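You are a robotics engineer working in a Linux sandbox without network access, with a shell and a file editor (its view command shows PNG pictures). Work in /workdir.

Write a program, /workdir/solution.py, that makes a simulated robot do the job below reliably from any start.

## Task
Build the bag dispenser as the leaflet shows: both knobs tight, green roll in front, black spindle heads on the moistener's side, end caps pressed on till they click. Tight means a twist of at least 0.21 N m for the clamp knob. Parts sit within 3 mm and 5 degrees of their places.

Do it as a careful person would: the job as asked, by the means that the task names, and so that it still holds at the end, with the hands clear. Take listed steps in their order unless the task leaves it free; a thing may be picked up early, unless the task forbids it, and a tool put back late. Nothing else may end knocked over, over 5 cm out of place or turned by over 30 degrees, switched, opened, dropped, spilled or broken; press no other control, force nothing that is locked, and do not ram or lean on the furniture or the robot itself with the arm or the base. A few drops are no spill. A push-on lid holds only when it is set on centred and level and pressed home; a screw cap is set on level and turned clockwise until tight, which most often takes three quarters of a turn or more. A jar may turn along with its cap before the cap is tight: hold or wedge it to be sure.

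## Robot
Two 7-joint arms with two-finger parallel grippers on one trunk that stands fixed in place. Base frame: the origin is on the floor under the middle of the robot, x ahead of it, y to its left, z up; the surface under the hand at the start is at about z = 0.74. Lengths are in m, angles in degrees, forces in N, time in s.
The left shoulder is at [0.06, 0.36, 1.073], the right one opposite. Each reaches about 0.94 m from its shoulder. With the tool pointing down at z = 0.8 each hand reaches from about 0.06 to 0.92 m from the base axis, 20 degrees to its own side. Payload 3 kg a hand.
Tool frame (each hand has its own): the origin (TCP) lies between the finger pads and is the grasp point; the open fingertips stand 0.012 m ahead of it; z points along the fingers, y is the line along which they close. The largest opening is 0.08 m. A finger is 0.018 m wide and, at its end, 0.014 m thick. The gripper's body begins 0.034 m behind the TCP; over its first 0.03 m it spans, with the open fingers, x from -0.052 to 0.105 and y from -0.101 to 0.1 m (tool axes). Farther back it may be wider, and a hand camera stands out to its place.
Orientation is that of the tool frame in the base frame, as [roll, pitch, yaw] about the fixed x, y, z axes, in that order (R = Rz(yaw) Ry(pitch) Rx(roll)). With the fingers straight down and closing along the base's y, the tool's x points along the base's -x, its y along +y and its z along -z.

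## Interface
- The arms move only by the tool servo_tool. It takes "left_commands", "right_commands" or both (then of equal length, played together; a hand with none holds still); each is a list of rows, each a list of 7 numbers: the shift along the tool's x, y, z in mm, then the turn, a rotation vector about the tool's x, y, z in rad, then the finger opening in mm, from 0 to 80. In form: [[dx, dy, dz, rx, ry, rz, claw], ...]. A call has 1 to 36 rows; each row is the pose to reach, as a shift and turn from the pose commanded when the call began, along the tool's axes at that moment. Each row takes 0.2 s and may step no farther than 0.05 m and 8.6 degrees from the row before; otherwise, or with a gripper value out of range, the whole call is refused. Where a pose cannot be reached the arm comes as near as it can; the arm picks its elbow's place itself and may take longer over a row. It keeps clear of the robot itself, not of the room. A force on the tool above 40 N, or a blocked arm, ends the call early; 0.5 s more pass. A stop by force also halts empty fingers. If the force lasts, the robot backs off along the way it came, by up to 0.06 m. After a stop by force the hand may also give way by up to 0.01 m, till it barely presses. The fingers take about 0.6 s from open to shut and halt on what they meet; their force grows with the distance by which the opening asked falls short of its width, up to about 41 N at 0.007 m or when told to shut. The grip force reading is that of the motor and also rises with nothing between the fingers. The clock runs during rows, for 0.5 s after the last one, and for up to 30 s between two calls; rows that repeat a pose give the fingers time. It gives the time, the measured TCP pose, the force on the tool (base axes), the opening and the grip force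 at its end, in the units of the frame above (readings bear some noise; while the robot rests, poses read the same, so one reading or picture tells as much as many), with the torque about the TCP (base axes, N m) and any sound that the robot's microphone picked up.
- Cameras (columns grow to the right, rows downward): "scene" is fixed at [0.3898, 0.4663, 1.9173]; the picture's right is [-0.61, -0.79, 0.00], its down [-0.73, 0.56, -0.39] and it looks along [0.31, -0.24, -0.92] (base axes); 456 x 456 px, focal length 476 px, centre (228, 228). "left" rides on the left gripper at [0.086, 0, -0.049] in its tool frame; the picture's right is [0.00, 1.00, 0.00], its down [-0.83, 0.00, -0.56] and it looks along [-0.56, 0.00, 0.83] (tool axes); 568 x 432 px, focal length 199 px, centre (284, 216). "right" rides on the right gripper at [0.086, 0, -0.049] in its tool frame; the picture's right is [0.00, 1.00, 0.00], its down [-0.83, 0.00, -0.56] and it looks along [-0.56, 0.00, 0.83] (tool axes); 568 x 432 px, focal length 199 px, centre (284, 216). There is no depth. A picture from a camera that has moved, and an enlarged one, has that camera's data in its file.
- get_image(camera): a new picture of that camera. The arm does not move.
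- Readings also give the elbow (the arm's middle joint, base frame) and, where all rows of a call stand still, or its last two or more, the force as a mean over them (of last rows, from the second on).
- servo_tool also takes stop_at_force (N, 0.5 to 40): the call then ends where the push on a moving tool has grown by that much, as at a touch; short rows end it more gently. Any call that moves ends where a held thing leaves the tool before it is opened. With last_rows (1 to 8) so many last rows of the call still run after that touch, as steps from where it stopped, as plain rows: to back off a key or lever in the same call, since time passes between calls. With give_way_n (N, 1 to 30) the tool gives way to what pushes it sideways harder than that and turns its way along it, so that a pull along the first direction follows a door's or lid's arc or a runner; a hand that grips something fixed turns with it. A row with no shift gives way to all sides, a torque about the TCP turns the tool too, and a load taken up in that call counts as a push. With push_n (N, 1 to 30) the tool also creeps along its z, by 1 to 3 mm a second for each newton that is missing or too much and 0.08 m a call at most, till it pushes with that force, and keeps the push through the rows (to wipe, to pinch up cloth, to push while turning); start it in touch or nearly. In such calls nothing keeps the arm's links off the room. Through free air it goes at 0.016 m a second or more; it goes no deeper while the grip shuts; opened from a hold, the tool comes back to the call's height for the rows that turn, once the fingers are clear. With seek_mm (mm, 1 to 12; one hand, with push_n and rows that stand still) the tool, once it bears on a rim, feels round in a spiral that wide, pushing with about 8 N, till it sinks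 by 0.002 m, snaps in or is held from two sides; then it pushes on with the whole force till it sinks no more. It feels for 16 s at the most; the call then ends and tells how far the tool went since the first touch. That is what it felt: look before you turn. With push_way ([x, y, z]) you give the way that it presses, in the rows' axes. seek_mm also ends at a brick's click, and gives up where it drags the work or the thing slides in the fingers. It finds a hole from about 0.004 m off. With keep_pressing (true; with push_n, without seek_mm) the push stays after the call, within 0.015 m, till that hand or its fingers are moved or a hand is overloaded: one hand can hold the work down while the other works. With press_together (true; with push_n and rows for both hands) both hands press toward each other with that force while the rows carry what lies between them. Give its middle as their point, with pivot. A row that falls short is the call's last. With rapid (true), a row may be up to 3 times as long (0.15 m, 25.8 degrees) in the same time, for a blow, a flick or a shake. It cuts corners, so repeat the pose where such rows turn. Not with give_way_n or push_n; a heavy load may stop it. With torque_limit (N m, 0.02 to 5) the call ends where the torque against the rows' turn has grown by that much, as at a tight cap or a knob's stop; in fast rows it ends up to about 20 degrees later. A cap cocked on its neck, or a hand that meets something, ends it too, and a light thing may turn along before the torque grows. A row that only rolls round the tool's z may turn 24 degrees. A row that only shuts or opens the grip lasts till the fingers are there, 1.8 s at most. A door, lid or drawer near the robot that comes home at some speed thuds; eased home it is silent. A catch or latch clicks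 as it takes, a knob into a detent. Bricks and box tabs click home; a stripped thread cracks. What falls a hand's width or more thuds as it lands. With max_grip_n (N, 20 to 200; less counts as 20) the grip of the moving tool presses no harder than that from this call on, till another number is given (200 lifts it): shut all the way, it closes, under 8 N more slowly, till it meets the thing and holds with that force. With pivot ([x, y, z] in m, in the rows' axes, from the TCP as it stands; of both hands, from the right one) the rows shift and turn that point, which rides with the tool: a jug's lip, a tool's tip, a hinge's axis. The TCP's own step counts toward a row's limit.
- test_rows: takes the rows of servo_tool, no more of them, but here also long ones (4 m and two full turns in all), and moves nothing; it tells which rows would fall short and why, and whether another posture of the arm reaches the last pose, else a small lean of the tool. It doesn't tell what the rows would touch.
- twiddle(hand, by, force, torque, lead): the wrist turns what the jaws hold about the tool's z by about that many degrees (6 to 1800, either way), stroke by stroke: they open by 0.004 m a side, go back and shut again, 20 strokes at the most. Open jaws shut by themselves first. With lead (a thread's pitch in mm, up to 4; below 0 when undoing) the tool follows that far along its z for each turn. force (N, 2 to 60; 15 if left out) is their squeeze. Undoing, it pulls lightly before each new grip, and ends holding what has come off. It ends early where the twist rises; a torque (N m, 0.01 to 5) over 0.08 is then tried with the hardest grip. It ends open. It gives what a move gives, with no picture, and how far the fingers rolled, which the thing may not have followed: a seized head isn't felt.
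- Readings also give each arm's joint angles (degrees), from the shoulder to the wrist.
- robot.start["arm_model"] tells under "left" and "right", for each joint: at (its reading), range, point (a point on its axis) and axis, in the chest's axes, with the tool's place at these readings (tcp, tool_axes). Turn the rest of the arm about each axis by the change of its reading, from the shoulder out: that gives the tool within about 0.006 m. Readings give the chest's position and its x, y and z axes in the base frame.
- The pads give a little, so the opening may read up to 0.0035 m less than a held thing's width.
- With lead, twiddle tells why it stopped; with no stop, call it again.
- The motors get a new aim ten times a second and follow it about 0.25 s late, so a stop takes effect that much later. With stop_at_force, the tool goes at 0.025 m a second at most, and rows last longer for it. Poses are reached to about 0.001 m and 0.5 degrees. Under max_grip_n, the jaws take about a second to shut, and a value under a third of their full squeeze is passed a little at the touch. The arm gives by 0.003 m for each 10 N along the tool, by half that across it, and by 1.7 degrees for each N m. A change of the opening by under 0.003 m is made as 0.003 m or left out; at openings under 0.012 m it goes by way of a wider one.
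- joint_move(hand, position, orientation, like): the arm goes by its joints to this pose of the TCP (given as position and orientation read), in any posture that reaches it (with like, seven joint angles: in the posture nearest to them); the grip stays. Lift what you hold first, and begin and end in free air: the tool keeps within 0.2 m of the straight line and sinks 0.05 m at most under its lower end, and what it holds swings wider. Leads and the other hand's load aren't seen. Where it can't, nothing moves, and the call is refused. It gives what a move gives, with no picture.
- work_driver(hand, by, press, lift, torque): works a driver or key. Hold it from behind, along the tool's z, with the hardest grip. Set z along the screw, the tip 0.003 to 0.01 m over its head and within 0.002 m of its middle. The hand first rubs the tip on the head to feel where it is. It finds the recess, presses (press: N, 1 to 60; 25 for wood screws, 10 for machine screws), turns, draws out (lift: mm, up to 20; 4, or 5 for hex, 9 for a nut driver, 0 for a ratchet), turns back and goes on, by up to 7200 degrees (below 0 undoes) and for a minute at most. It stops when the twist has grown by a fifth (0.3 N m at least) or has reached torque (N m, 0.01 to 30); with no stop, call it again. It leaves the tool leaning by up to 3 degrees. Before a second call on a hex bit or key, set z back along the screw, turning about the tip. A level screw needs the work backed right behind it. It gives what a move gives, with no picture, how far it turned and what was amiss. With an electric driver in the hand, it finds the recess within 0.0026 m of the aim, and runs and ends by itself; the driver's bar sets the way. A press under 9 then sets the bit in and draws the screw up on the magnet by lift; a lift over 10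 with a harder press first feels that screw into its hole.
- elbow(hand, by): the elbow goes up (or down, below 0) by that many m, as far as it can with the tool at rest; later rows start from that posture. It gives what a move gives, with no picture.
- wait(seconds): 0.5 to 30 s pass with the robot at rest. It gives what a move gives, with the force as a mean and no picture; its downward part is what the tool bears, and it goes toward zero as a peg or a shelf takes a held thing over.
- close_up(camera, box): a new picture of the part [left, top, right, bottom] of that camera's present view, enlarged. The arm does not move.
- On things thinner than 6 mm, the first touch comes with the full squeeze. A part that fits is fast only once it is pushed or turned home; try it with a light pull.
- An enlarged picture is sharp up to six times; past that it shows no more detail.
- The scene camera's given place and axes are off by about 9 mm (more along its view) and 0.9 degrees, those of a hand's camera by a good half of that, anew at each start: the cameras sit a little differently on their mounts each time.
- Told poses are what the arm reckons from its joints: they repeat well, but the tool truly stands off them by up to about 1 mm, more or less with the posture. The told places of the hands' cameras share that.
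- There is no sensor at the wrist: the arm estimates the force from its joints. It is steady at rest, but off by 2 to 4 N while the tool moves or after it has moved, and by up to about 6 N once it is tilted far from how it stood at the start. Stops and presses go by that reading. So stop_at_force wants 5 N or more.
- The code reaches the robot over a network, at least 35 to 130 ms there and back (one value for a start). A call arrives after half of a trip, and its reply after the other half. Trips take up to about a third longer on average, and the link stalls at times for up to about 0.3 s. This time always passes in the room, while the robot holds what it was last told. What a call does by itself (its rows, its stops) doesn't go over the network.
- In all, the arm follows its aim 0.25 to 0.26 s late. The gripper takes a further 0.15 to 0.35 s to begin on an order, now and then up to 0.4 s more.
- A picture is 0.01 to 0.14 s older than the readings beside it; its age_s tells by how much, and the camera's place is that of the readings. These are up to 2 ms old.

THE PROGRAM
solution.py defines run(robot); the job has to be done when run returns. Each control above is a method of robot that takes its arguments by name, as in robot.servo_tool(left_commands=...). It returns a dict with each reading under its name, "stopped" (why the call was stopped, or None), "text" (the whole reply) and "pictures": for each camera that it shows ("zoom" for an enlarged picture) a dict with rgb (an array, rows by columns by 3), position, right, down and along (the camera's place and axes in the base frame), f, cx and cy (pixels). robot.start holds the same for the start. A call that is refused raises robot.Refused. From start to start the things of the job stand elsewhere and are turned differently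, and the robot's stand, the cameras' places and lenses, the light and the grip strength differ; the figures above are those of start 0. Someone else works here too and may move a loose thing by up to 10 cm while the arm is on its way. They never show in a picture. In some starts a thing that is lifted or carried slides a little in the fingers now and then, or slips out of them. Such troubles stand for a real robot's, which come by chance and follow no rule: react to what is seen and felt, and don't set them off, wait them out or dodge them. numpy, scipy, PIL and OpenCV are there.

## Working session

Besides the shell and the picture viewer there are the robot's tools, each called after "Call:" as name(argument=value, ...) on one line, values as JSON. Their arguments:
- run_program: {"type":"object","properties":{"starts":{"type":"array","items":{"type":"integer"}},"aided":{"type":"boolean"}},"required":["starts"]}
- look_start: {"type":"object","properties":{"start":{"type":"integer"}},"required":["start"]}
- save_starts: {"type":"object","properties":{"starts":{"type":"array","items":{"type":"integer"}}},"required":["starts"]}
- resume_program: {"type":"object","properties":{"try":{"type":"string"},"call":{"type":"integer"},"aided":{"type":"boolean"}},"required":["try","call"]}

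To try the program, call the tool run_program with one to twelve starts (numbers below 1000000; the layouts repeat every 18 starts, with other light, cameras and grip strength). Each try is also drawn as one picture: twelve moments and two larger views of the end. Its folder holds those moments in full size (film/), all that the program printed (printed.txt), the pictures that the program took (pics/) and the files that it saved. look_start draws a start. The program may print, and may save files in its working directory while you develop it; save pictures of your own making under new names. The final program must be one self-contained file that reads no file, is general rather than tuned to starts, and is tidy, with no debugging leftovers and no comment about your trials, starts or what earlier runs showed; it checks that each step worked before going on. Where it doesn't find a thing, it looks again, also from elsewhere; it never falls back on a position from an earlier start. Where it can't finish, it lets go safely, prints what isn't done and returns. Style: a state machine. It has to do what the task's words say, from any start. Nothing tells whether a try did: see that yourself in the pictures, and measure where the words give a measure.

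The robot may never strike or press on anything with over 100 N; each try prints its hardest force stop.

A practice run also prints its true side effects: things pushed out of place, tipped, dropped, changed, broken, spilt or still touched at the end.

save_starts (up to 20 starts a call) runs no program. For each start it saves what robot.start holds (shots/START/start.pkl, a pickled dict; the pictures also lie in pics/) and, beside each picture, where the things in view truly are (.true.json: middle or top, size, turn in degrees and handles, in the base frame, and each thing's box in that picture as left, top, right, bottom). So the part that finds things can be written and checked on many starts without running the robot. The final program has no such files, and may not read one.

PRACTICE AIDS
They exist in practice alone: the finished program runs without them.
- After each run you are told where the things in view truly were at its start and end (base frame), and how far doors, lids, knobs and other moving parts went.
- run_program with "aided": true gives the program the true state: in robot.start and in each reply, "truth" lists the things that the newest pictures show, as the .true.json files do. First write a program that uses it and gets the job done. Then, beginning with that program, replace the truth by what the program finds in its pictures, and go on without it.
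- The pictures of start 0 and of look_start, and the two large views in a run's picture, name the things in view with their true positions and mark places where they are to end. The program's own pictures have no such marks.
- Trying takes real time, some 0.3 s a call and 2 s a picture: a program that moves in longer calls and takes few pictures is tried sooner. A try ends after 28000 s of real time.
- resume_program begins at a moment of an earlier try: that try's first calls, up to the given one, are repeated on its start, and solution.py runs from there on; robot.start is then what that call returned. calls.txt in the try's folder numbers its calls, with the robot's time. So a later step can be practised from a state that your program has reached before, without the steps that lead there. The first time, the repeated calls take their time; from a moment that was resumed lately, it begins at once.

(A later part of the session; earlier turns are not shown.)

```bash
cd /workdir && cat src/h_build.py
```

```text
# ---------------------------------------------------------------- putting the parts together

PITCH, SWING, TIGHT = 1.25, 15.0, 0.21
GIVE, FINGER_PLAY = 0.3 * MM, 5.0


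class Assembler(Hauler):
    block_home = None

    def sight(self, arm, spot, radius=0.05, part=None):
        """Measures a part or the load against the base, in a whole picture and a close one of a spot on the base."""
        self.base.move_to(flat(*self.base.pose[:2, 3], heading(self.base.pose[:3, 0])))
        views = [arm.look(), arm.look(apply(self.base.pose, np.array(spot) * MM), radius)]
        parts = [self.base] + [other for other in (part or arm.load,) if other]
        before = [part.pose for part in parts]
        fit(parts, views, self.things, ROUGH[2:] + FINE[2:], ASTRAY if part else AS_SEEN)
        log('   sight', *[f'{p.kind.name} {p.support:.2f} {D(inv(b) @ p.pose)}' for p, b in zip(parts, before)])  # DEV
        for part in parts:
            if part.support < SURE:
                raise Lost(part)

    def line_up(self, arm, place, like, offset, spot, radius=0.05):
        """Brings the load to an offset from its place on the base; gives the tool pose at the place itself."""
        for _ in range(3):
            self.sight(arm, spot, radius)
            tool = self.tool_for(arm, self.base.pose @ place, like)
            if gap(tool, like)[1] > 15 or self.room(arm, tool, arm.opening, [arm.load, arm.other.load]) < -1.5 * MM:
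                raise Trouble(f"the {arm.load.kind.name} sits awry in the fingers")
            goal = shifted(tool, self.base.pose[:3, :3] @ offset)
            distance = gap(arm.pose, goal)[0]
            arm.move(goal, step=0.008)
            arm.settle(goal)
            if distance < 1.5 * MM:
                break
        return tool

    def sink(self, arm, tool):
        """Lowers the load by touch; gives by how much it stays above its place."""
        arm.feel((tool[2, 3] - arm.pose[2, 3] - 3 * MM) * Z, 8)
        log('   short', (inv(self.base.pose)[:3, :3] @ (arm.pose[:3, 3] - tool[:3, 3])) / MM)  # DEV
        return arm.pose[2, 3] - tool[2, 3]

    def drop_in(self, arm, tool):
        """Lowers a part onto its pins or into its ring, and feels round for them if it stays up; tells whether it is in."""
        if self.sink(arm, tool) > 1.4 * MM:
            arm.play([arm.pose] * 4, push_n=10, seek_mm=3, push_way=(-arm.pose[2, :3]).tolist())
        return arm.pose[2, 3] - tool[2, 3] < 1.4 * MM

    def work_in(self, arm, tool):
        """Sways one end of a plate after the other into its notch and lowers it; tells whether it is in."""
        origin = frame((tool @ inv(arm.pose) @ arm.load.pose)[:3, 3], self.base.pose[:3, :3])

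        def at(one_end, other_end):
            (aside, height), (yaw, pitch) = np.add(one_end, other_end) / 2, np.degrees(np.subtract(one_end, other_end) / (2 * WALL))
            return origin @ frame(np.array([0, aside, height]) * MM, rot(Z, yaw) @ rot(Y, -pitch)) @ inv(origin) @ tool

        rim = WALL_TOP - NOTCH_FLOOR
        swaying = [(3 * math.sin(k * math.pi / 4), rim + height) for k, height in enumerate(np.linspace(2, -3, 33))]
        waiting, caught = (0, rim + 4), (0, rim - 4)
        lowering = [at((0, rim + height), (0, rim + height)) for height in (9, 7, 5, 4)]
        if arm.play(lowering + [at(end, waiting) for end in swaying] + [at(caught, end) for end in swaying], stop_at_force=14)["stopped"]:
            return False
        arm.move(at(caught, caught))
        return self.sink(arm, tool) < (LAP - 3) * MM

    def seat(self, arm, place, like, entry, spot):
        """Lowers the load into its place on the base, where it begins to engage at a height of entry."""
        lower = self.work_in if arm.load.kind in SLOTS else self.drop_in
        self.visit(arm, shifted(self.tool_for(arm, self.base.pose @ place, like), (entry + 0.018) * Z))
        for _ in range(3):
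            tool = self.line_up(arm, place, like, (entry + 3 * MM) * Z, spot)
            if lower(arm, tool):
                return
            arm.move(shifted(tool, (entry + 0.006) * Z), step=0.005)
        raise Trouble(f"the {arm.load.kind.name} does not go into its place")

    def leave(self, arm, place, spot):
        """Lets go of a seated part and looks whether it has stayed in its place."""
        part = arm.load
        self.release(arm)
        part.pose = self.base.pose @ place
        self.sight(arm, spot, part=part)
        log('   left', part.kind.name, self.offset(part, place) / MM)  # DEV
        if np.linalg.norm(self.offset(part, place)) > 4 * MM:
            raise Trouble(f"the {part.kind.name} has not stayed in its place")
        self.mount(part, place)
        return part

    def fetch(self, kind, place, **wishes):
        """Takes up a loose part of a kind so that it can go to a place on the base. One that has fallen comes first."""
        target = self.base.pose @ place
        parts = sorted(self.loose(kind), key=lambda part: gap(part.pose, target)[0])
        fallen = [part for part in parts if not upright(part) or clearance(part.shape, part.pose, self.base.shape, self.base.pose) < 3 * MM]
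        parts = fallen[:1] or parts
        planners = [functools.partial(self.choose, part, target, **wishes) for part in parts]
        for _ in range(5):
            for part, planner in zip(parts, planners):
                plan = upright(part) and self.take(part, planner)
                if plan:
                    return part, plan
            plan = self.bring(parts[0], target, planners[0])
            if plan:
                return parts[0], plan
        raise Trouble(f"no hand can bring a {kind.name} to its place")

    def outward(self, side, lean=-90.0, aside=-1.0):
        """A test of whether a tool has its camera toward one end of the base, and leans and stands that way."""
        away, middle = side * self.base.pose[:3, 0], self.base.pose[:3, 3]
        return lambda tool: (unit(tool[:2, 0]) @ away[:2] > 0.9 and abs(tool[2, 1]) < 0.1
                             and -tool[:3, 2] @ away >= math.sin(math.radians(lean)) and (tool[:3, 3] - middle) @ away > aside)

    def hand_for(self, side):
        return self.right if side > 0 else self.left

    def fit_cheek(self, side):
        place, spot = cheek_place(side), (side * 100, 0, 20)
        _, plan = self.fetch(CHEEK, place)
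        self.seat(plan.arm, place, plan.place, 0.02, spot)
        self.leave(plan.arm, place, spot)

    def start_knob(self, side):
        arm, place = self.hand_for(side), knob_place(side) @ drawn(0, 0, THREAD)
        _, plan = self.fetch(KNOB, place, arms=[arm], needs=self.outward(side))
        self.seat(arm, place, plan.place, 0.008, (side * STUD, 0, 25))
        return self.leave(arm, place, (side * STUD, 0, 25))

    def over_knob(self, side):
        return self.stud_tool(self.base.pose, side, 90 + 90 * side, 50)

    def wind(self, arm, home):
        """Five short strokes, since the cheek leaves the hand no room for long ones; gives the last one's twist."""
        stroke = [(-SWING, 37), (-SWING, 0), (0, 0), (SWING, 0), (SWING, 0), (SWING, 37), (0, 37)]
        arm.move(home)
        rows = [[0, 0, 0, 0, 0, math.radians(turn), claw] for turn, claw in (5 * stroke)[:-2]]
        stopped = arm.call("servo_tool", **{arm.name + "_commands": rows})["stopped"]
        gripped, width = arm.torque[2], arm.opening
        arm.set_claw(37)
        if stopped or width < 0.024:
            raise Trouble("a knob cannot be turned")
        return gripped - arm.torque[2]

    def inspect(self, arm, part, place, spot, radius=0.04):
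        """Measures by how much a mounted part is off its place, along the axes of the base."""
        self.base.riders.remove(part)
        try:
            self.sight(arm, spot, radius, part)
        finally:
            self.base.riders.append(part)
        return self.offset(part, place)

    def tighten(self, knob, side):
        """Winds a knob down until it is on its seat and holds against the twist, or sinks no more."""
        arm, place, spot = self.hand_for(side), knob_place(side), (side * STUD, 0, 30)
        self.visit(arm, shifted(self.over_knob(side), 0.03 * Z), 42)
        heights, twists = [self.inspect(arm, knob, place, spot)[2] / MM], []
        while len(twists) < 26:
            for _ in range(int(np.clip(heights[-1] / PITCH * 2.4, 1, 3))):
                twists.append(self.wind(arm, self.over_knob(side)))
            heights.append(self.inspect(arm, knob, place, spot)[2] / MM)
            log('   wound', np.array(heights), np.array(twists))  # DEV
            holds = len(twists) > 2 and max(twists[-3:]) > TIGHT and np.median(twists[-3:]) > TIGHT / 2
            stalled = len(heights) > 4 and heights[-5] - heights[-1] < 0.6
            if heights[-1] < 0.8 and (holds or stalled):
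                knob.pose = self.base.pose @ place
                return arm.move(self.over_knob(side), shifted(self.over_knob(side), 0.06 * Z), step=0.015)
        raise Trouble("a knob does not come tight")

    def hold_roll(self, kind, y):
        arm, place = self.left, drawn(0, y, AXIS + 1)
        _, plan = self.fetch(kind, place, arms=[arm], needs=self.outward(-1, 10, 0.015))
        self.visit(arm, shifted(self.tool_for(arm, self.base.pose @ place, plan.place), 0.075 * Z))
        tool = self.line_up(arm, place, plan.place, 0.066 * Z, (-WALL, y, 80))
        arm.move(tool, step=0.01)
        arm.settle(tool, 0.5 * MM)

    def thread(self, place, like):
        """Pushes the spindle in the right hand through both cheeks.

        Its tip is measured beside the hole, where the plain cheek lies behind it.
        """
        arm, along, y = self.right, self.base.pose[:3, 0], place[1, 3] / MM
        beside = np.array([0.153, math.copysign(0.016, y), 0])
        self.visit(arm, shifted(self.tool_for(arm, self.base.pose @ place, like), self.base.pose[:3, :3] @ (beside + 0.01 * X)))
        for _ in range(3):
            tool = self.line_up(arm, place, like, beside, (WALL, 1.2 * y, AXIS), 0.035)
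            ready = shifted(tool, 0.152 * along)
            arm.move(ready, step=0.008)
            arm.settle(ready)
            for force in (7, 9, 11):
                if not arm.feel(tool[:3, 3] + 0.005 * along - arm.pose[:3, 3], force, 4.5 * MM)["stopped"]:
                    if self.measure(arm, arm.load) and self.offset(arm.load, place)[0] < 0.012:
                        return arm.feel(-(self.offset(arm.load, place)[0] + 2 * MM) * along, 7)
                    arm.call("elbow", hand=arm.other.name, by=-0.05)  # the other arm may be in the way
                    break
            arm.move(shifted(ready, 0.005 * along), step=0.008)
        raise Trouble("a spindle does not go through")

    def hang_roll(self, kind, y):
        """The left hand holds a roll between the cheeks while the right hand pushes a spindle through it."""
        self.hold_roll(kind, y)
        roll = self.left.load
        spindle, plan = self.fetch(SPINDLE, spindle_place(y), arms=[self.right], needs=self.outward(1, 10))
        self.thread(spindle_place(y), plan.place)
        self.mount(spindle, spindle_place(y))
        self.mount(roll, roll_place(y))
        self.release(self.right)
        self.release(self.left)

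    def centre_roll(self, roll, y):
        """Slides a roll along its spindle to the middle between the cheeks."""
        arm = self.left
        over = lambda x, z: self.base.pose @ posture(np.array([x, y, z]) * MM, 0)
        self.visit(arm, over(0, AXIS + 70), 60)
        for _ in range(4):
            miss = self.inspect(arm, roll, roll_place(y), (-WALL / 2, y, AXIS + 20), 0.06)[0] / MM
            if abs(miss) < 1.5:
                return
            arm.move(over(miss, AXIS + 6), step=0.01)
            arm.set_claw(0)
            arm.move(over(0, AXIS + 7), step=0.002)
            arm.set_claw(60)
            roll.pose = self.base.pose @ roll_place(y)
            arm.move(over(0, AXIS + 70), step=0.015)
        raise Trouble(f"the {roll.kind.name} does not stay in the middle")

    def back_up(self, side, y, end):
        """Brings a hand's shut fingers up against one end of a spindle."""
        arm = self.hand_for(side)
        behind = lambda rise: self.base.pose @ posture(np.array([side * (end + 15), y, AXIS + 2 + rise]) * MM, 90 + 90 * side)
        arm.set_claw(0)
        self.travel(arm, behind(30))
        self.sight(arm, (side * WALL, y, AXIS))
        arm.move(behind(0), step=0.01)
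        arm.feel(-side * 0.009 * self.base.pose[:3, 0], 6)

    def set_cap(self, y):
        """Slips a cap over the tip of a spindle, while the right hand keeps the spindle from backing out."""
        arm, place, along = self.left, cap_place(y), self.base.pose[:3, 0]
        cap, plan = self.fetch(CAP, place, arms=[arm], needs=self.outward(-1))
        self.back_up(1, y, HEAD_END)
        self.travel(arm, shifted(self.tool_for(arm, self.base.pose @ place, plan.place), -0.03 * along))
        for _ in range(3):
            self.line_up(arm, place, plan.place, -0.019 * X, (-75, y, AXIS), 0.035)
            arm.feel(0.02 * along, 7)
            log('   cap', self.offset(cap, place) / MM)  # DEV
            if self.offset(cap, place)[0] > -4.5 * MM:
                return self.leave(arm, place @ drawn(-CAP_SNAP - 1, 0, 0), (-75, y, AXIS))
            arm.move(shifted(arm.pose, -0.018 * along), step=0.005)
        raise Trouble("a cap does not go over its spindle")

    def squeeze(self):
        """Both hands press toward each other, harder and harder, until a cap is heard to snap home."""
        for force in (8, 14, 19, 23, 26, 29, 32, 34, 36, 38, 40, 44, 50):
            shifts = [GIVE * (arm.force + arm.side * force * self.base.pose[:3, 0]) for arm in self.arms]
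            reply = self.left.call("servo_tool", **{arm.name + "_commands": arm.rows([shifted(arm.pose, shift)] * 3, arm.pose)
                                                    for arm, shift in zip(self.arms, shifts)})
            log('   squeeze', force, self.left.force, self.right.force, (inv(self.base.pose) @ self.left.pose)[:3, 3] / MM, (inv(self.base.pose) @ self.right.pose)[:3, 3] / MM)  # DEV
            snapped = any(sound in str(reply.get("heard")) for sound in ("snap", "click"))
            if snapped or reply["stopped"]:
                break
        for _ in range(2):
            shifts = [GIVE * arm.force - arm.side * 2 * MM * self.base.pose[:3, 0] for arm in self.arms]
            self.left.call("servo_tool", **{arm.name + "_commands": arm.rows([shifted(arm.pose, shift)] * 3, arm.pose)
                                            for arm, shift in zip(self.arms, shifts)})
        return snapped

    def press_cap(self, cap, y):
        """Presses a cap home between the shut fingers of both hands."""
        if gap(self.right.pose, self.base.pose @ spindle_place(y))[0] > 0.035:
            self.back_up(1, y, HEAD_END)
        self.back_up(-1, y, CAP_END + CAP_SNAP)
        snapped = self.squeeze()
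        for arm in self.arms:
            arm.move(shifted(arm.pose, 0.04 * Z), step=0.015)
        miss = self.inspect(self.left, cap, cap_place(y), (-75, y, AXIS))[0] / MM
        log('   cap', snapped, miss)  # DEV
        if not snapped and miss < -CAP_SNAP:
            raise Trouble("a cap does not click home")

    def slide_block(self, y, z, by):
        """Sets open fingers side by side at a place on the plate block and moves them across its length.

        They rise a little as they go, so that their friction cannot wedge the block against the table.
        """
        block = self.block

        def tool(lean, ahead=0.0, rise=0.0):
            return block.pose @ posture(np.array([0, y + ahead, z + rise]) * MM, 90, (lean, 0, 0))

        options = [(max(arm.strain(tool(lean)), arm.strain(tool(lean, by))) + lean / 400, arm, lean)
                   for arm in self.arms for lean in (14, 20, 26, 32, 38) if self.room(arm, tool(lean), 0.08) > 1 * MM]
        if not options:
            raise Trouble("no hand can get at the plate block")
        _, arm, lean = min(options, key=lambda option: option[0])
        self.visit(arm, tool(lean) @ drawn(0, 0, -HOVER / MM), 80)
        if not self.measure(arm, block, ROUGH):
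            raise Lost(block)
        self.block_home = block.pose if self.block_home is None else self.block_home
        way = math.copysign(1, by)
        start, under_way, end, eased = tool(lean), tool(lean, 15 * way, 3), tool(lean, by, 5), tool(lean, by - 4 * way, 5)
        log('slide', by, lean, P(start))  # DEV
        arm.move(start, step=0.01)
        arm.move(under_way, end, step=0.005)
        arm.move(eased, eased @ drawn(0, 0, -HOVER / MM), step=0.012)
        block.move_to(block.pose @ drawn(0, by - FINGER_PLAY * way, 0))
        if not self.measure(arm, block, WIDE):
            raise Lost(block)

    def draw_near(self, plate, place):
        """Hooks behind the tongue bar and draws the block nearer, if a plate in it is out of easy reach."""
        block, stands = self.block, self.block.pose
        for way in range(0, 160 if plate in block.riders else 0, 10):
            block.move_to(stands @ drawn(0, -way, 0))
            plan = self.choose(plate, self.base.pose @ place)
            block.move_to(stands)
            if plan and plan.arm.strain(plan.pick) < (0.6 if way else 0.85):
                if way:
                    self.slide_block(-9, 38, -way - FINGER_PLAY)
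                return

    def push_back(self):
        """Pushes the block back to where it stood before it was drawn near."""
        for _ in range(3):
            way = 0 if self.block_home is None else (inv(self.block.pose) @ self.block_home)[1, 3] / MM
            if way < 15:
                return
            self.slide_block(-68, 19, way + FINGER_PLAY)
        raise Trouble("the plate block does not go back to its place")

    def fit_plate(self, kind, side):
        _, plan = self.fetch(kind, plate_place(side))
        spot = math.copysign(WALL, plan.place[:3, 0] @ self.base.pose[:3, 0]), side * NOTCH, 90
        self.seat(plan.arm, plate_place(side), plan.place, 0.028, spot)
        self.leave(plan.arm, plate_place(side), spot)

    def fit_moistener(self):
        _, plan = self.fetch(MOISTENER, MOISTENER_PLACE)
        self.seat(plan.arm, MOISTENER_PLACE, plan.place, 0.007, (*RING, 14))
        self.leave(plan.arm, MOISTENER_PLACE, (*RING, 14))
```

```bash
cd /workdir && cat src/a_core.py src/d_arm.py src/i_job.py
```

```text
"""Builds the bag dispenser of the leaflet with two arms.

The parts are found by colour, measured by fitting edge models to the hand cameras' pictures,
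and put together by a state machine in which every step is checked before the next one begins.
Lengths are in metres and angles in degrees; the part drawings are in millimetres.
"""
import collections
import enum
import functools
import heapq
import itertools
import math

import cv2
import numpy as np
from scipy.spatial.transform import Rotation

MM = 0.001
TABLE = 0.74
HANDS = ("left", "right")
X, Y, Z = np.eye(3)
CLOUD_STEP = 0.006
FAR = 0.02


# ---------------------------------------------------------------- geometry

def rot(axis, degrees):
    return Rotation.from_rotvec(np.asarray(axis, float) * np.radians(degrees)).as_matrix()


def frame(position=(0, 0, 0), axes=np.eye(3)):
    pose = np.eye(4)
    pose[:3, :3], pose[:3, 3] = axes, position
    return pose


def inv(pose):
    return frame(-pose[:3, :3].T @ pose[:3, 3], pose[:3, :3].T)


def apply(pose, points):
    return np.asarray(points, float) @ pose[:3, :3].T + pose[:3, 3]


def shifted(pose, shift):
    return frame(pose[:3, 3] + shift, pose[:3, :3])


def twist(values):
    return frame(values[:3], Rotation.from_rotvec(values[3:]).as_matrix())


def untwist(pose):
    return np.r_[pose[:3, 3], Rotation.from_matrix(pose[:3, :3]).as_rotvec()]


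def gap(a, b):
    """Distance and angle between two poses."""
    change = untwist(inv(a) @ b)
    return np.linalg.norm(change[:3]), np.degrees(np.linalg.norm(change[3:]))


def unit(vector):
    return vector / (np.linalg.norm(vector, axis=-1, keepdims=True) + 1e-12)


def wrap(degrees, period=360.0):
    return (degrees + period / 2) % period - period / 2


def heading(vector):
    return np.degrees(np.arctan2(vector[1], vector[0]))


def flat(x, y, yaw, z=TABLE):
    return frame((x, y, z), rot(Z, yaw))


def drawn(x, y, z, yaw=0.0):
    """A pose given in the millimetres of a drawing."""
    return flat(x * MM, y * MM, yaw, z * MM)


def circle(axis, count):
    """Unit vectors all round an axis."""
    first = unit(np.cross(axis, Z if abs(axis[2]) < 0.9 else X))
    angle = np.linspace(0, 2 * np.pi, count, endpoint=False)[:, None]
    return np.cos(angle) * first + np.sin(angle) * np.cross(axis, first)


def shares(length, step):
    """Evenly spread fractions of a length, without its ends, as a column."""
    count = int(length / step + 0.6)
    return (np.arange(count)[:, None] + 1) / (count + 1)


# ---------------------------------------------------------------- arms

DOWN = np.diag([-1.0, 1.0, -1.0])
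MOUNT = frame((0.086, 0, -0.0492), Rotation.from_euler("ZYX", [90, 0, -34.22], degrees=True).as_matrix())
WRIST_BACK, WRIST_ASIDE, STRETCH, HALF_TURN = 0.207, 0.088, 0.712, 154.0
PARKED, PARKED_JOINTS = np.array([0.6, 0.52, 1.0]), [-17, 7, 0, 120, 0, 53, -17]
LEFT_THE_TOOL = "left the tool"


class Trouble(Exception):
    """A step has not worked out."""


class Lost(Trouble):
    def __init__(self, part):
        super().__init__(f"the {part.kind.name} is not where it was thought to be")
        part.doubted = True


def posture(position, turn, lean=(0, 0, 0)):
    """A tool pose: pointing down, turned about the vertical, then leant by a rotation vector in degrees."""
    return frame(position, Rotation.from_rotvec(np.radians(lean)).as_matrix() @ rot(Z, turn) @ DOWN)


def lean_of(pose):
    return unit(np.cross(-Z, pose[:3, 2])) * np.degrees(np.arccos(np.clip(-pose[2, 2], -1, 1)))


class Arm:
    def __init__(self, robot, name):
        self.robot, self.name = robot, name
        self.side = 1 if name == "left" else -1
        self.shoulder = np.array([0.06, 0.36 * self.side, 1.073])
        self.other = None
        self.mount, self.table_tone = MOUNT, None
        self.load = self.width = self.pose = None
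        self.read(robot.start)
        self.claw = min(self.opening / MM, 80.0)

    def read(self, reply):
        axes = Rotation.from_euler("xyz", reply[self.name + "_orientation"], degrees=True).as_matrix()
        before, self.pose = self.pose, frame(reply[self.name + "_position"], axes)
        self.opening = reply[self.name + "_gripper_width"]
        self.force = np.array(reply[self.name + "_contact_force"])
        self.torque = np.array(reply[self.name + "_torque"])
        self.joints = reply[self.name + "_joint angles"]
        if self.load:
            self.load.move_to(self.pose @ inv(before) @ self.load.pose)

    def call(self, control, **arguments):
        try:
            reply = getattr(self.robot, control)(**arguments)
        except self.robot.Refused as refusal:
            raise Trouble(f"{control} was refused: {refusal}") from refusal
        self.read(reply)
        self.other.read(reply)
        for arm in (self, self.other):
            arm.mind_load(reply["stopped"] or "")
        return reply

    def mind_load(self, stopped):
        part, gone = self.load, LEFT_THE_TOOL in stopped and f"{self.other.name} hand" not in stopped
        if part and not self.claw and (gone or self.opening < self.width - 2.5 * MM):
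            log('   SLIP', part.kind.name, stopped, self.opening, P(part.pose))  # DEV
            self.width = self.opening
            part.doubted = True
            if gone or self.opening < 2 * MM:
                self.let_go()
            raise Trouble(f"the {part.kind.name} has slipped in the fingers")

    def true_up(self, aside):
        """Corrects the camera's mount for seeing what is between the fingers off to one side, and leaves its far view as it is."""
        far = frame((0, 0, 0.3))
        self.mount = self.mount @ far @ frame(axes=rot(Y, np.degrees(aside / 0.2))) @ inv(far)
        self.load.pose = shifted(self.load.pose, -aside * self.pose[:3, 1])

    def let_go(self):
        if self.load:
            self.load.holder, self.load = None, None

    def hand(self, opening=None):
        return draw_hand(round((self.opening if opening is None else opening) / MM), True)

    def middle_turn(self, pose):
        return heading(pose[:3, 3] - self.shoulder) - 45 * self.side

    def turn_of(self, pose):
        """The tool's turn about the vertical, counted so that it does not jump within the wrist's range."""
        upright = Rotation.from_rotvec(-np.radians(lean_of(pose))).as_matrix() @ pose[:3, :3]
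        return self.middle_turn(pose) + wrap(heading(-upright[:, 0]) - self.middle_turn(pose))

    def strain(self, pose):
        """How near a pose is to the limits of the arm; it is in reach below 1."""
        fingers = pose[:3, 2]
        flange = pose[:3, 3] - WRIST_BACK * fingers - self.shoulder
        wrist = flange - WRIST_ASIDE * unit(flange - (flange @ fingers) * fingers)
        turn = abs(self.turn_of(pose) - self.middle_turn(pose)) + max(0.0, np.linalg.norm(lean_of(pose)) - 30)
        return max(1 + (np.linalg.norm(wrist) - STRETCH) / 0.04, 1 + (turn - HALF_TURN) / 30, 0)

    def drawn_in(self, pose):
        """A pose, moved toward the shoulder if it is a little too far out."""
        inward = unit((self.shoulder - pose[:3, 3]) * (1, 1, 0))
        return min((shifted(pose, way * inward) for way in np.arange(0, 0.05, 0.01)), key=lambda pose: max(self.strain(pose), 1))

    def between(self, start, goal, step=0.03, swing=6.5):
        """Poses from start to goal that begin and end gently and turn the way that the wrist can."""
        first, last = (np.r_[pose[:3, 3], self.turn_of(pose), lean_of(pose)] for pose in (start, goal))
        change = last - first
        needed = max(np.linalg.norm(change[:3]) / step, np.linalg.norm(change[3:]) / swing)
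        speeds = np.ones(int(needed) + 2)
        speeds[[0, -1]] = 0.5
        rows = first + np.cumsum(speeds)[:, None] / speeds.sum() * change
        return [posture(row[:3], row[3], row[4:]) for row in rows]

    def rows(self, poses, origin):
        twists = [untwist(inv(origin) @ pose) for pose in poses]
        return [[*(values[:3] / MM).tolist(), *values[3:].tolist(), float(self.claw)] for values in twists]

    def play(self, poses, origin=None, **options):
        """Runs through poses, counted from where the hand is or was last told to be; gives the last reply."""
        origin = self.pose if origin is None else origin
        while True:
            angles = [gap(origin, pose)[1] for pose in poses[:36]]
            count = next((k for k, angle in enumerate(angles) if angle > 165), len(angles))
            reply = self.call("servo_tool", **{self.name + "_commands": self.rows(poses[:count], origin)}, **options)
            origin, poses = poses[count - 1], poses[count:]
            if reply["stopped"] or not poses:
                return reply

    def move(self, *goals, step=0.03):
        """Goes through free air."""
        for _ in range(2):
            corners = (self.pose, *goals)
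            reply = self.play([pose for a, b in zip(corners, goals) for pose in self.between(a, b, step)])
            distance, angle = gap(self.pose, goals[-1])
            if not reply["stopped"] and distance < 0.005 and angle < 3:
                return
            log('   missed', D(inv(goals[-1]) @ self.pose), reply['text'].splitlines()[-1])  # DEV
            if not reply["stopped"] and np.linalg.norm(self.force) > 15:
                self.play([self.pose] * 3, goals[-1])
                raise Trouble(f"something is in the {self.name} hand's way")
            if LEFT_THE_TOOL not in (reply["stopped"] or ""):
                if reply["stopped"] or distance > 0.015 or angle > 6:
                    break
                goals = goals[-1:]
        raise Trouble(f"the {self.name} hand did not get there: {reply['stopped'] or 'out of reach'}")

    def unwind(self):
        """An arm that has passed near its shoulder may be left with its elbow turned in, where it meets the other arm."""
        if abs(self.joints[2]) > 40:
            angles = Rotation.from_matrix(self.pose[:3, :3]).as_euler("xyz", degrees=True)
            self.call("joint_move", hand=self.name, position=self.pose[:3, 3].tolist(), orientation=angles.tolist(), like=PARKED_JOINTS)

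    def settle(self, goal, within=0.25 * MM):
        """Takes out what a move has left over."""
        for _ in range(3):
            distance, angle = gap(self.pose, goal)
            if distance < within and angle < 0.2:
                break
            self.move(goal)

    def feel(self, shift, force, step=1.5 * MM):
        """Goes straight on slowly and stops at a touch; gives the reply."""
        count = int(np.linalg.norm(shift) / step) + 1
        return self.play([shifted(self.pose, shift * (k + 1) / count) for k in range(count)], stop_at_force=force)

    def set_claw(self, claw):
        self.claw = float(np.clip(claw, 0, 80))
        return self.play([self.pose] * 3)

    def look(self, centre=None, radius=0.0):
        """A whole picture, or an enlarged one that holds a ball about a point."""
        if centre is None:
            return View(self, self.robot.get_image(camera=self.name)["pictures"][self.name])
        local = apply(inv(self.pose @ self.mount), centre)
        half_size = np.array([284.0, 216.0])
        scale = 199 / max(local[2], 0.02)
        half = half_size * np.clip(scale * radius / half_size[1], 1 / 6, 1)
        middle = np.clip(half_size + scale * local[:2], half, 2 * half_size - half)
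        box = [*(middle - half).tolist(), *(middle + half).tolist()]
        return View(self, self.robot.close_up(camera=self.name, box=box)["pictures"]["zoom"])


# ---------------------------------------------------------------- the job

class State(enum.Enum):
    SURVEY = "find all the parts"
    BASE = "turn the base toward the robot"
    CHEEKS = "set the cheeks on the base"
    KNOBS = "screw both knobs tight"
    ROLLS = "hang the rolls on their spindles"
    CAPS = "press the end caps on"
    PLATES = "set the notice plate and the tongue bar in their notches"
    MOISTENER = "put the moistener in its ring"
    INSPECT = "check the finished dispenser"
    RECOVER = "clear the hands"
    GIVE_UP = "stop safely"
    END = "end"


STEPS = list(State)[1:list(State).index(State.INSPECT) + 1]
PATIENCE, MOST_HAULS = 8, 30
SHARPNESS = (1, 1, 0.6)  # from above, heights are measured less well than places


class Job(Assembler):
    """The state machine. Each state skips what is already done, so after any trouble the job begins again at SURVEY."""

    def __init__(self, robot):
        super().__init__(robot)
        self.setbacks = collections.Counter()
        self.step, self.hauls = STEPS[0], 0

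    def run(self):
        state = State.SURVEY
        while state is not State.END:
            self.step = state if state in STEPS else self.step
            log('STATE', state.name)  # DEV
            try:
                state = getattr(self, "on_" + state.name.lower())()
            except Exception as trouble:
                print(f"While trying to {state.value}: {trouble}.")
                if not isinstance(trouble, Trouble): import traceback; log('CRASH', traceback.format_exc())  # DEV
                log('TROUBLE', state.name, trouble)  # DEV
                self.setbacks[state] += 1
                state = State.RECOVER if self.setbacks[state] < PATIENCE else State.GIVE_UP
            if self.base: snap(self, state.name)  # DEV

    def on_survey(self):
        views = self.tour(0.04 * (0, 1, -1)[self.setbacks[State.SURVEY] % 3])
        missing = self.retake_stock(views) if self.base else self.take_stock(views)
        report(self)  # DEV
        if missing:
            raise Trouble("not found: " + ", ".join(kind.name for kind in missing))
        return State.BASE

    def on_base(self):
        if self.base.riders or self.square_base():
            return State.CHEEKS
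        self.hauls += 1
        return State.BASE if self.hauls < MOST_HAULS else State.GIVE_UP

    def on_cheeks(self):
        for side in (1, -1):
            if not self.fitted(CHEEK, cheek_place(side)):
                self.fit_cheek(side)
        return State.KNOBS

    def on_knobs(self):
        for side in (1, -1):
            knob = self.fitted(KNOB, knob_place(side)) or self.start_knob(side)
            if not knob.fast:
                self.tighten(knob, side)
                knob.fast = True
        return State.ROLLS

    def on_rolls(self):
        for kind, y in ROLLS:
            if not self.fitted(kind, roll_place(y)):
                self.hang_roll(kind, y)
        return State.CAPS

    def on_caps(self):
        for _, y in ROLLS:
            cap = self.fitted(CAP, cap_place(y)) or self.set_cap(y)
            if not cap.fast:
                self.press_cap(cap, y)
                cap.fast = True
        if not self.fitted(NOTICE, plate_place(1)):
            for kind, y in ROLLS:
                self.centre_roll(self.fitted(kind, roll_place(y)), y)
        return State.PLATES

    def on_plates(self):
        for kind, side in PLATES:
            if not self.fitted(kind, plate_place(side)):
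                self.draw_near(self.all_of(kind)[0], plate_place(side))
                self.fit_plate(kind, side)
        self.push_back()
        return State.MOISTENER

    def on_moistener(self):
        if not self.fitted(MOISTENER, MOISTENER_PLACE):
            self.fit_moistener()
        return State.INSPECT

    def on_inspect(self):
        """Looks at the dispenser from both ends and measures every part against the base."""
        views = []
        for side in (1, -1):
            arm = self.hand_for(side)
            self.visit(arm, self.base.pose @ posture(np.array([side * 90, 0, 190]) * MM, 90 + 90 * side), 80)
            views.append(arm.look())
            self.park(arm)
        fit([self.base], views, self.things, ROUGH[2:] + FINE[2:], AS_SEEN)
        for kind, place in PLACES:
            part = self.fitted(kind, place)
            fit([part], views, self.things, ROUGH[2:] + FINE[2:], ASTRAY)
            miss = np.linalg.norm(self.offset(part, place) * SHARPNESS)
            log('   final', part.kind.name, round(part.support, 2), self.offset(part, place) / MM)  # DEV
            part.pose = self.base.pose @ place
            if part.support < SURE or miss > 3 * MM:
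                raise Lost(part)
        print("The dispenser is built.")
        return State.END

    def clear_hands(self):
        for arm in sorted(self.arms, key=lambda arm: arm.load is not None):
            if arm.load:
                self.unload(arm)
            elif arm.pose[2, 3] < TABLE + 0.16:
                self.release(arm)
            self.park(arm)

    def on_recover(self):
        self.clear_hands()
        return State.SURVEY

    def on_give_up(self):
        print("Not done: " + "; ".join(step.value for step in STEPS[STEPS.index(self.step):]) + ".")
        try:
            self.clear_hands()
        except Trouble as trouble:
            print(f"The hands could not be cleared: {trouble}.")
        return State.END


def run(robot):
    Job(robot).run()
```

```bash
cd /workdir && cat src/e_world.py
```

```text
# ---------------------------------------------------------------- the parts' places on the base

KNOB_SEAT, THREAD = BASE_TOP + FOOT_TOP, 7.0
AXIS, HEAD_END, CAP_END, CAP_SNAP = BASE_TOP + HOLE[1], 85.0, 87.0, 2.3
MOISTENER_PLACE = drawn(*RING, BASE_TOP)


def cheek_place(side):
    return drawn(side * WALL, 0, BASE_TOP, 90 - 90 * side)


def knob_place(side):
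    return drawn(side * STUD, 0, KNOB_SEAT)


def roll_place(y):
    return drawn(0, y, AXIS - 4)


def spindle_place(y):
    return drawn(HEAD_END - 20, y, AXIS, 180)


def cap_place(y):
    return drawn(10 - CAP_END, y, AXIS - 0.7)


def plate_place(side):
    return drawn(0, side * NOTCH, BASE_TOP + NOTCH_FLOOR - LAP)


ROLLS = ((RED_ROLL, HOLE[0]), (GREEN_ROLL, -HOLE[0]))
PLATES = ((NOTICE, 1), (TONGUE, -1))
PLACES = ([(kind, place(side)) for kind, place in ((CHEEK, cheek_place), (KNOB, knob_place)) for side in (1, -1)]
          + [entry for roll, y in ROLLS for entry in ((roll, roll_place(y)), (SPINDLE, spindle_place(y)), (CAP, cap_place(y)))]
          + [(kind, plate_place(side)) for kind, side in PLATES] + [(MOISTENER, MOISTENER_PLACE)])
LAID_IN = (CHEEK, NOTICE, TONGUE, MOISTENER)
WAYS_IN = {KNOB: Z * THREAD, CAP: X * -5.0, SPINDLE: X * -6.0}


# ---------------------------------------------------------------- the table and what stands on it

STOCK = ((BASE, 1), (LEAFLET, 1), (CHEEK, 2), (RED_ROLL, 1), (GREEN_ROLL, 1), (FULL_REST, 1), (FULL_BLOCK, 1),
         (MOISTENER, 1), (KNOB, 2), (CAP, 2))
MOVABLES = ((CHEEK, 2), (RED_ROLL, 1), (GREEN_ROLL, 1), (MOISTENER, 1), (REST, 1), (SPINDLE, 2), (KNOB, 2), (CAP, 2),
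            (NOTICE, 1), (TONGUE, 1))
SLOTS = {NOTICE: drawn(0, SLOT, SLOT_FLOOR), TONGUE: drawn(0, -SLOT, SLOT_FLOOR)}
SURVEY = ((0.66, 0.46, 0), (0.74, 0.38, 140), (0.72, 0.20, 20), (0.66, 0.06, 75))
SURVEY_MIDDLE, SURVEY_HEIGHT = 0.1, 0.98
SURE = 0.3


def leanings(pose):
    """The poses that a plate may have in its slot."""
    return [pose @ frame(axes=rot(X, angle)) for angle in np.arange(-10, 11, 2.5)]


class World:
    """What is known of the things on the table, and how the hands get about between them."""

    def __init__(self, robot):
        self.left, self.right = self.arms = [Arm(robot, name) for name in HANDS]
        self.left.other, self.right.other = self.right, self.left
        self.things, self.tried = [], collections.Counter()
        self.base = self.block = self.top = None

    def all_of(self, kind):
        return [thing for thing in self.things if thing.kind is kind]

    def loose(self, kind):
        return [thing for thing in self.all_of(kind) if thing not in self.base.riders]

    def offset(self, part, place):
        """By how much a part is off its place, along the axes of the base."""
        return (inv(self.base.pose) @ part.pose)[:3, 3] - place[:3, 3]

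    def fitted(self, kind, place):
        return next((part for part in self.base.riders
                     if part.kind is kind and np.linalg.norm(self.offset(part, place)) < 0.012), None)

    def mount(self, part, place):
        if part.holder:
            part.holder.let_go()
        part.pose, part.doubted = self.base.pose @ place, False
        self.base.riders.append(part)
        self.tried.clear()

    def tour(self, shift=0.0):
        """Pictures of the whole table from both hands."""
        views = []
        self.park(self.right)
        for arm in (self.right, self.left):
            self.park(arm.other)
            for x, aside, turn in SURVEY:
                place = (x - shift, SURVEY_MIDDLE + arm.side * (aside + shift), SURVEY_HEIGHT)
                self.travel(arm, posture(place, -turn * arm.side))
                views.append(arm.look())
        return views

    def take_stock(self, views):
        """Finds every thing and the true places of the cameras; gives the kinds that were not all found."""
        for arm in self.arms:
            arm.mount, arm.table_tone = MOUNT, table_tone([view for view in views if view.arm is arm])
        fit(Overview(views).find(BASE, 1, []), views, [], (8, 6, 5, 4, 3, 2, 2), arms=self.arms)
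        overview = Overview(views)
        self.top, self.things = overview.top, []
        for kind, count in STOCK:
            self.things += overview.find(kind, count, self.things)
        missing = [kind for kind, count in STOCK if len(self.all_of(kind)) < count]
        if not missing:
            parts = [thing for thing in self.things if thing.kind is not LEAFLET]
            fit(parts, views, self.things, (3, 2, 1.5, 1.5), arms=self.arms)
            self.base = self.all_of(BASE)[0]
            self.unpack(*self.all_of(FULL_REST), *self.all_of(FULL_BLOCK))
        return missing

    def unpack(self, rest, block):
        """Tells apart the holders and what they hold."""
        self.block = Part(BLOCK, block.pose)
        self.block.riders = [Part(kind, block.pose @ slot) for kind, slot in SLOTS.items()]
        self.things = [thing for thing in self.things if thing not in (rest, block)] + [self.block, *self.block.riders]
        self.things += [Part(REST, rest.pose)] + [Part(SPINDLE, rest.pose @ drawn(*cradle)) for cradle in CRADLES]

    def retake_stock(self, views):
        """Looks whether the things are still where they were, and searches for the others; gives the kinds not found."""
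        overview, carriers = Overview(views, self.top), (self.base, self.block)
        for carrier in carriers:
            carrier.riders = [rider for rider in carrier.riders if not rider.doubted]
        carried = [thing for carrier in carriers for thing in (carrier, *carrier.riders)]
        others = [thing for thing in self.things if thing not in carried and thing.kind is not LEAFLET]
        self.things = self.all_of(LEAFLET) + carried
        missing = [carrier.kind for carrier in carriers if not self.follow(carrier, overview)]
        for thing in others:
            before = thing.pose
            fit([thing], views, self.things + [other for other in others if not other.doubted])
            if not thing.doubted and thing.support >= SURE and gap(before, thing.pose)[0] < 0.005:
                self.things.append(thing)
        for (kind, place), thing in itertools.product(PLACES, others):
            if thing.kind is kind and thing not in self.things and not self.fitted(kind, place):
                self.reclaim(thing, place, views)
        for kind, count in MOVABLES:
            if not self.search(views, kind, count, [thing.pose for thing in others if thing.kind is kind]):
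                missing.append(kind)
        return missing

    def follow(self, carrier, overview):
        """Finds the base or the block where it was, or where it has been moved to."""
        before, others = carrier.pose, [thing for thing in self.things if thing is not carrier and thing not in carrier.riders]
        kind = FULL_BLOCK if carrier is self.block and len(carrier.riders) > 1 else carrier.kind
        poses = [min(guess.pose, guess.pose @ drawn(0, 0, 0, 180), key=lambda pose: gap(before, pose)[1])
                 for guess in overview.find(kind, 1, others)]
        fit_best(carrier, [before] + poses, overview.views, others, ROUGH, ON_TABLE)
        if carrier.support < SURE:
            carrier.move_to(before)
        return carrier.support >= SURE

    def reclaim(self, part, place, views):
        """Looks whether a missing part is in a place on the base, or on its way into it, and then counts it as mounted."""
        before, way = part.pose, WAYS_IN.get(part.kind)
        places = [place] if way is None else [place @ drawn(*share * way) for share in np.linspace(0, 1, 8)]
        poses = [self.base.pose @ place for place in places]
        fit_best(part, poses[::3], views, self.things, FINE, ASTRAY)
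        if part.support >= SURE / 2:
            views = self.look_round(part)
            fit([self.base], views, self.things + [part], FINE, AS_SEEN)
            fit_best(part, poses, views, self.things, ROUGH[3:] + FINE[2:], ASTRAY)
            place = min(places, key=lambda place: np.linalg.norm(self.offset(part, place)))
            log('   reclaim', part.kind.name, part.support, self.offset(part, place) / MM)  # DEV
            if part.support >= SURE and np.linalg.norm(self.offset(part, place)) < (2.5 * MM if part.kind in LAID_IN else 5 * MM):
                self.things.append(part)
                return self.mount(part, place)
        part.pose = before

    def search(self, views, kind, count, hints):
        """Makes up the number of a kind, from the table upward; tells whether all are found."""
        hints = hints + leanings(self.block.pose @ SLOTS[kind])[::2] if kind in SLOTS else hints
        overview = Overview(views, self.top, list(self.things))
        for lift in (0.0, 0.02, 0.05, 0.09):
            short = count - len(self.all_of(kind))
            for guess in overview.find(kind, short + 1, self.things, hints, lift) if short else ():
                if len(self.all_of(kind)) < count and self.examine(guess):
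                    self.things.append(guess)
            hints = []
        return len(self.all_of(kind)) == count

    def examine(self, part):
        """Finds out from close by how a part lies; tells whether it is there."""
        views, ways, pose = self.look_round(part), part.kind.rests + part.kind.falls, part.pose
        if part.shape.radius < 0.04:
            poses = [part.turned(rot(Z, yaw) @ rest[:3, :3]) for rest, yaws in ways for yaw in yaws]
        else:
            poses = [part.turned(pose[:3, :3] @ rot(X, angle)) for angle in ((0, 8, -8, 180) if part.kind in SLOTS else (0,))]
        fit_best(part, poses, views, self.things, ROUGH + FINE[3:], TUMBLED)
        log('   examine', part.kind.name, round(part.support, 2), P(part.pose))  # DEV
        found = part.support >= SURE and not any(part.overlaps(thing) for thing in self.things)
        if found:
            self.settle(part, 2.5 * MM, 7)
        return found

    def settle(self, part, distance, angle):
        """Takes a part to be in its slot, or in one of its rests on the table, if it is nearly so."""
        if part.kind in SLOTS and self.in_slot(part):
            part.pose = flat(*part.pose[:2, 3], heading(part.pose[:3, 0]), TABLE + SLOT_FLOOR * MM)
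            self.block.riders.append(part)
            return
        spot = min((part.lying(rest) for rest, _ in part.kind.rests + part.kind.falls), key=lambda spot: gap(part.pose, spot) @ np.array([2000, 1]))
        if np.all(np.array(gap(part.pose, spot)) < (distance, angle)):
            part.pose = spot

    def in_slot(self, plate):
        x, y, z = (inv(self.block.pose) @ plate.pose)[:3, 3] / MM
        return abs(x) < 6 and abs(abs(y) - SLOT) < 5 and abs(z - SLOT_FLOOR) < 4 and plate.pose[2, 2] > 0.96

    def distance(self, shape, pose, skip=()):
        """How far a shape at a pose keeps from every thing, up to FAR."""
        middle = apply(pose, shape.middle)
        return min([clearance(shape, pose, thing.shape, thing.pose) for thing in self.things if thing not in skip
                    and np.linalg.norm(thing.middle - middle) < shape.radius + thing.shape.radius + FAR], default=FAR)

    def room(self, arm, tool, opening, skip=()):
        """How far a hand at a pose keeps from the things and the table."""
        hand = arm.hand(opening)
        return min(self.distance(hand, tool, skip), apply(tool, hand.cloud)[:, 2].min() - TABLE + 2 * MM)

    def room_laden(self, arm, tool):
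        room = self.room(arm, tool, max(arm.opening, arm.claw * MM), [arm.load])
        if arm.load:
            pose = tool @ inv(arm.pose) @ arm.load.pose
            height = apply(pose, arm.load.shape.cloud)[:, 2].min() - TABLE
            room = min(room, height, self.distance(arm.load.shape, pose, [arm.load]))
        return room

    def travel(self, arm, goal, claw=None):
        """Takes a hand and its load to a pose, as high over the things between as it has to be, and gently when laden."""
        arm.claw = arm.claw if claw is None else min(claw, 80.0)
        ends = arm.pose, goal
        wanted = [min(0.012, self.room_laden(arm, end) - 1 * MM) for end in ends]
        for height in max(end[2, 3] for end in ends) + np.arange(0, 0.2, 0.02):
            up, over = (arm.drawn_in(shifted(end, (height - end[2, 3]) * Z)) for end in ends)
            crossing = arm.between(up, over, 0.015, 6)
            needs = [min(0.012, *(room + np.linalg.norm(pose[:3, 3] - end[:3, 3]) / 4 for room, end in zip(wanted, ends)))
                     for pose in crossing]
            if all(self.room_laden(arm, pose) >= need for pose, need in zip(crossing, needs)):
                break
        corners = [pose for pose, end in ((up, arm.pose), (over, goal)) if gap(pose, end)[0] > 2 * MM]
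        arm.move(*corners, goal, step=0.015 if arm.load else 0.03)

    def park(self, arm):
        goal = posture(PARKED * (1, arm.side, 1), 0)
        if gap(arm.pose, goal)[0] > 0.02:
            self.travel(arm, goal)
            arm.unwind()

    def visit(self, arm, goal, claw=None):
        """Travels, once the other hand is out of the way."""
        nearest = min(arm.side * (pose[1, 3] - arm.other.pose[1, 3]) for pose in (arm.pose, goal))
        if nearest < 0.36 and not arm.other.load:
            self.park(arm.other)
        self.travel(arm, goal, claw)

    def look_round(self, part):
        """Close pictures of a part from up to three sides."""
        options = []
        for arm, lean in itertools.product(self.arms, (0, 15, 30)):
            outward = unit((part.middle - arm.shoulder) * (1, 1, 0))
            turns = arm.middle_turn(part.pose) + np.array([-110, 0, 110])
            tools = [[posture(part.middle, turn, lean * np.cross(outward, Z)) @ drawn(0, 0, -back - 0.6 * part.shape.radius / MM)
                      for back in (75, 105, 135, 165)] for turn in turns]
            tools = [next((tool for tool in row if arm.strain(tool) < 0.85 and self.room(arm, tool, 0.08) > 0.015), None) for row in tools]
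            options.append((arm, [tool for tool in tools if tool is not None], lean / 100 + gap(frame(arm.shoulder), part.pose)[0]))
        arm, tools, _ = min(options, key=lambda option: option[2] - len(option[1]))
        views = []
        for tool in tools:
            self.visit(arm, tool, 80)
            views.append(arm.look(part.middle, 1.1 * part.shape.radius + 0.015))
        return views

    def measure(self, arm, part, spreads=ROUGH[2:] + FINE[2:], play=ON_TABLE):
        """Looks closely at a part from where the hand is; tells whether it is there.

        An end cap looks much alike from all sides, and a plate leans either way in its slot, so each way is tried.
        """
        before, view = part.pose, arm.look(part.middle, 1.1 * part.shape.radius + 0.008)
        slotted, poses = part in self.block.riders, [before]
        if slotted:
            play, poses = ANY_WAY, leanings(before)
        elif part.kind is CAP:
            axis, angles = (before[:3, 2], (0, 180)) if part.holder else (Z, CLOCK)
            poses = [part.turned(rot(axis, angle) @ before[:3, :3]) for angle in angles]
        fit_best(part, poses, [view], self.things, spreads, play)
        if slotted:
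            part.pose = flat(*part.pose[:2, 3], heading(part.pose[:3, 0]), before[2, 3])
        if part.support < SURE:
            part.move_to(before)
        return part.support >= SURE
```

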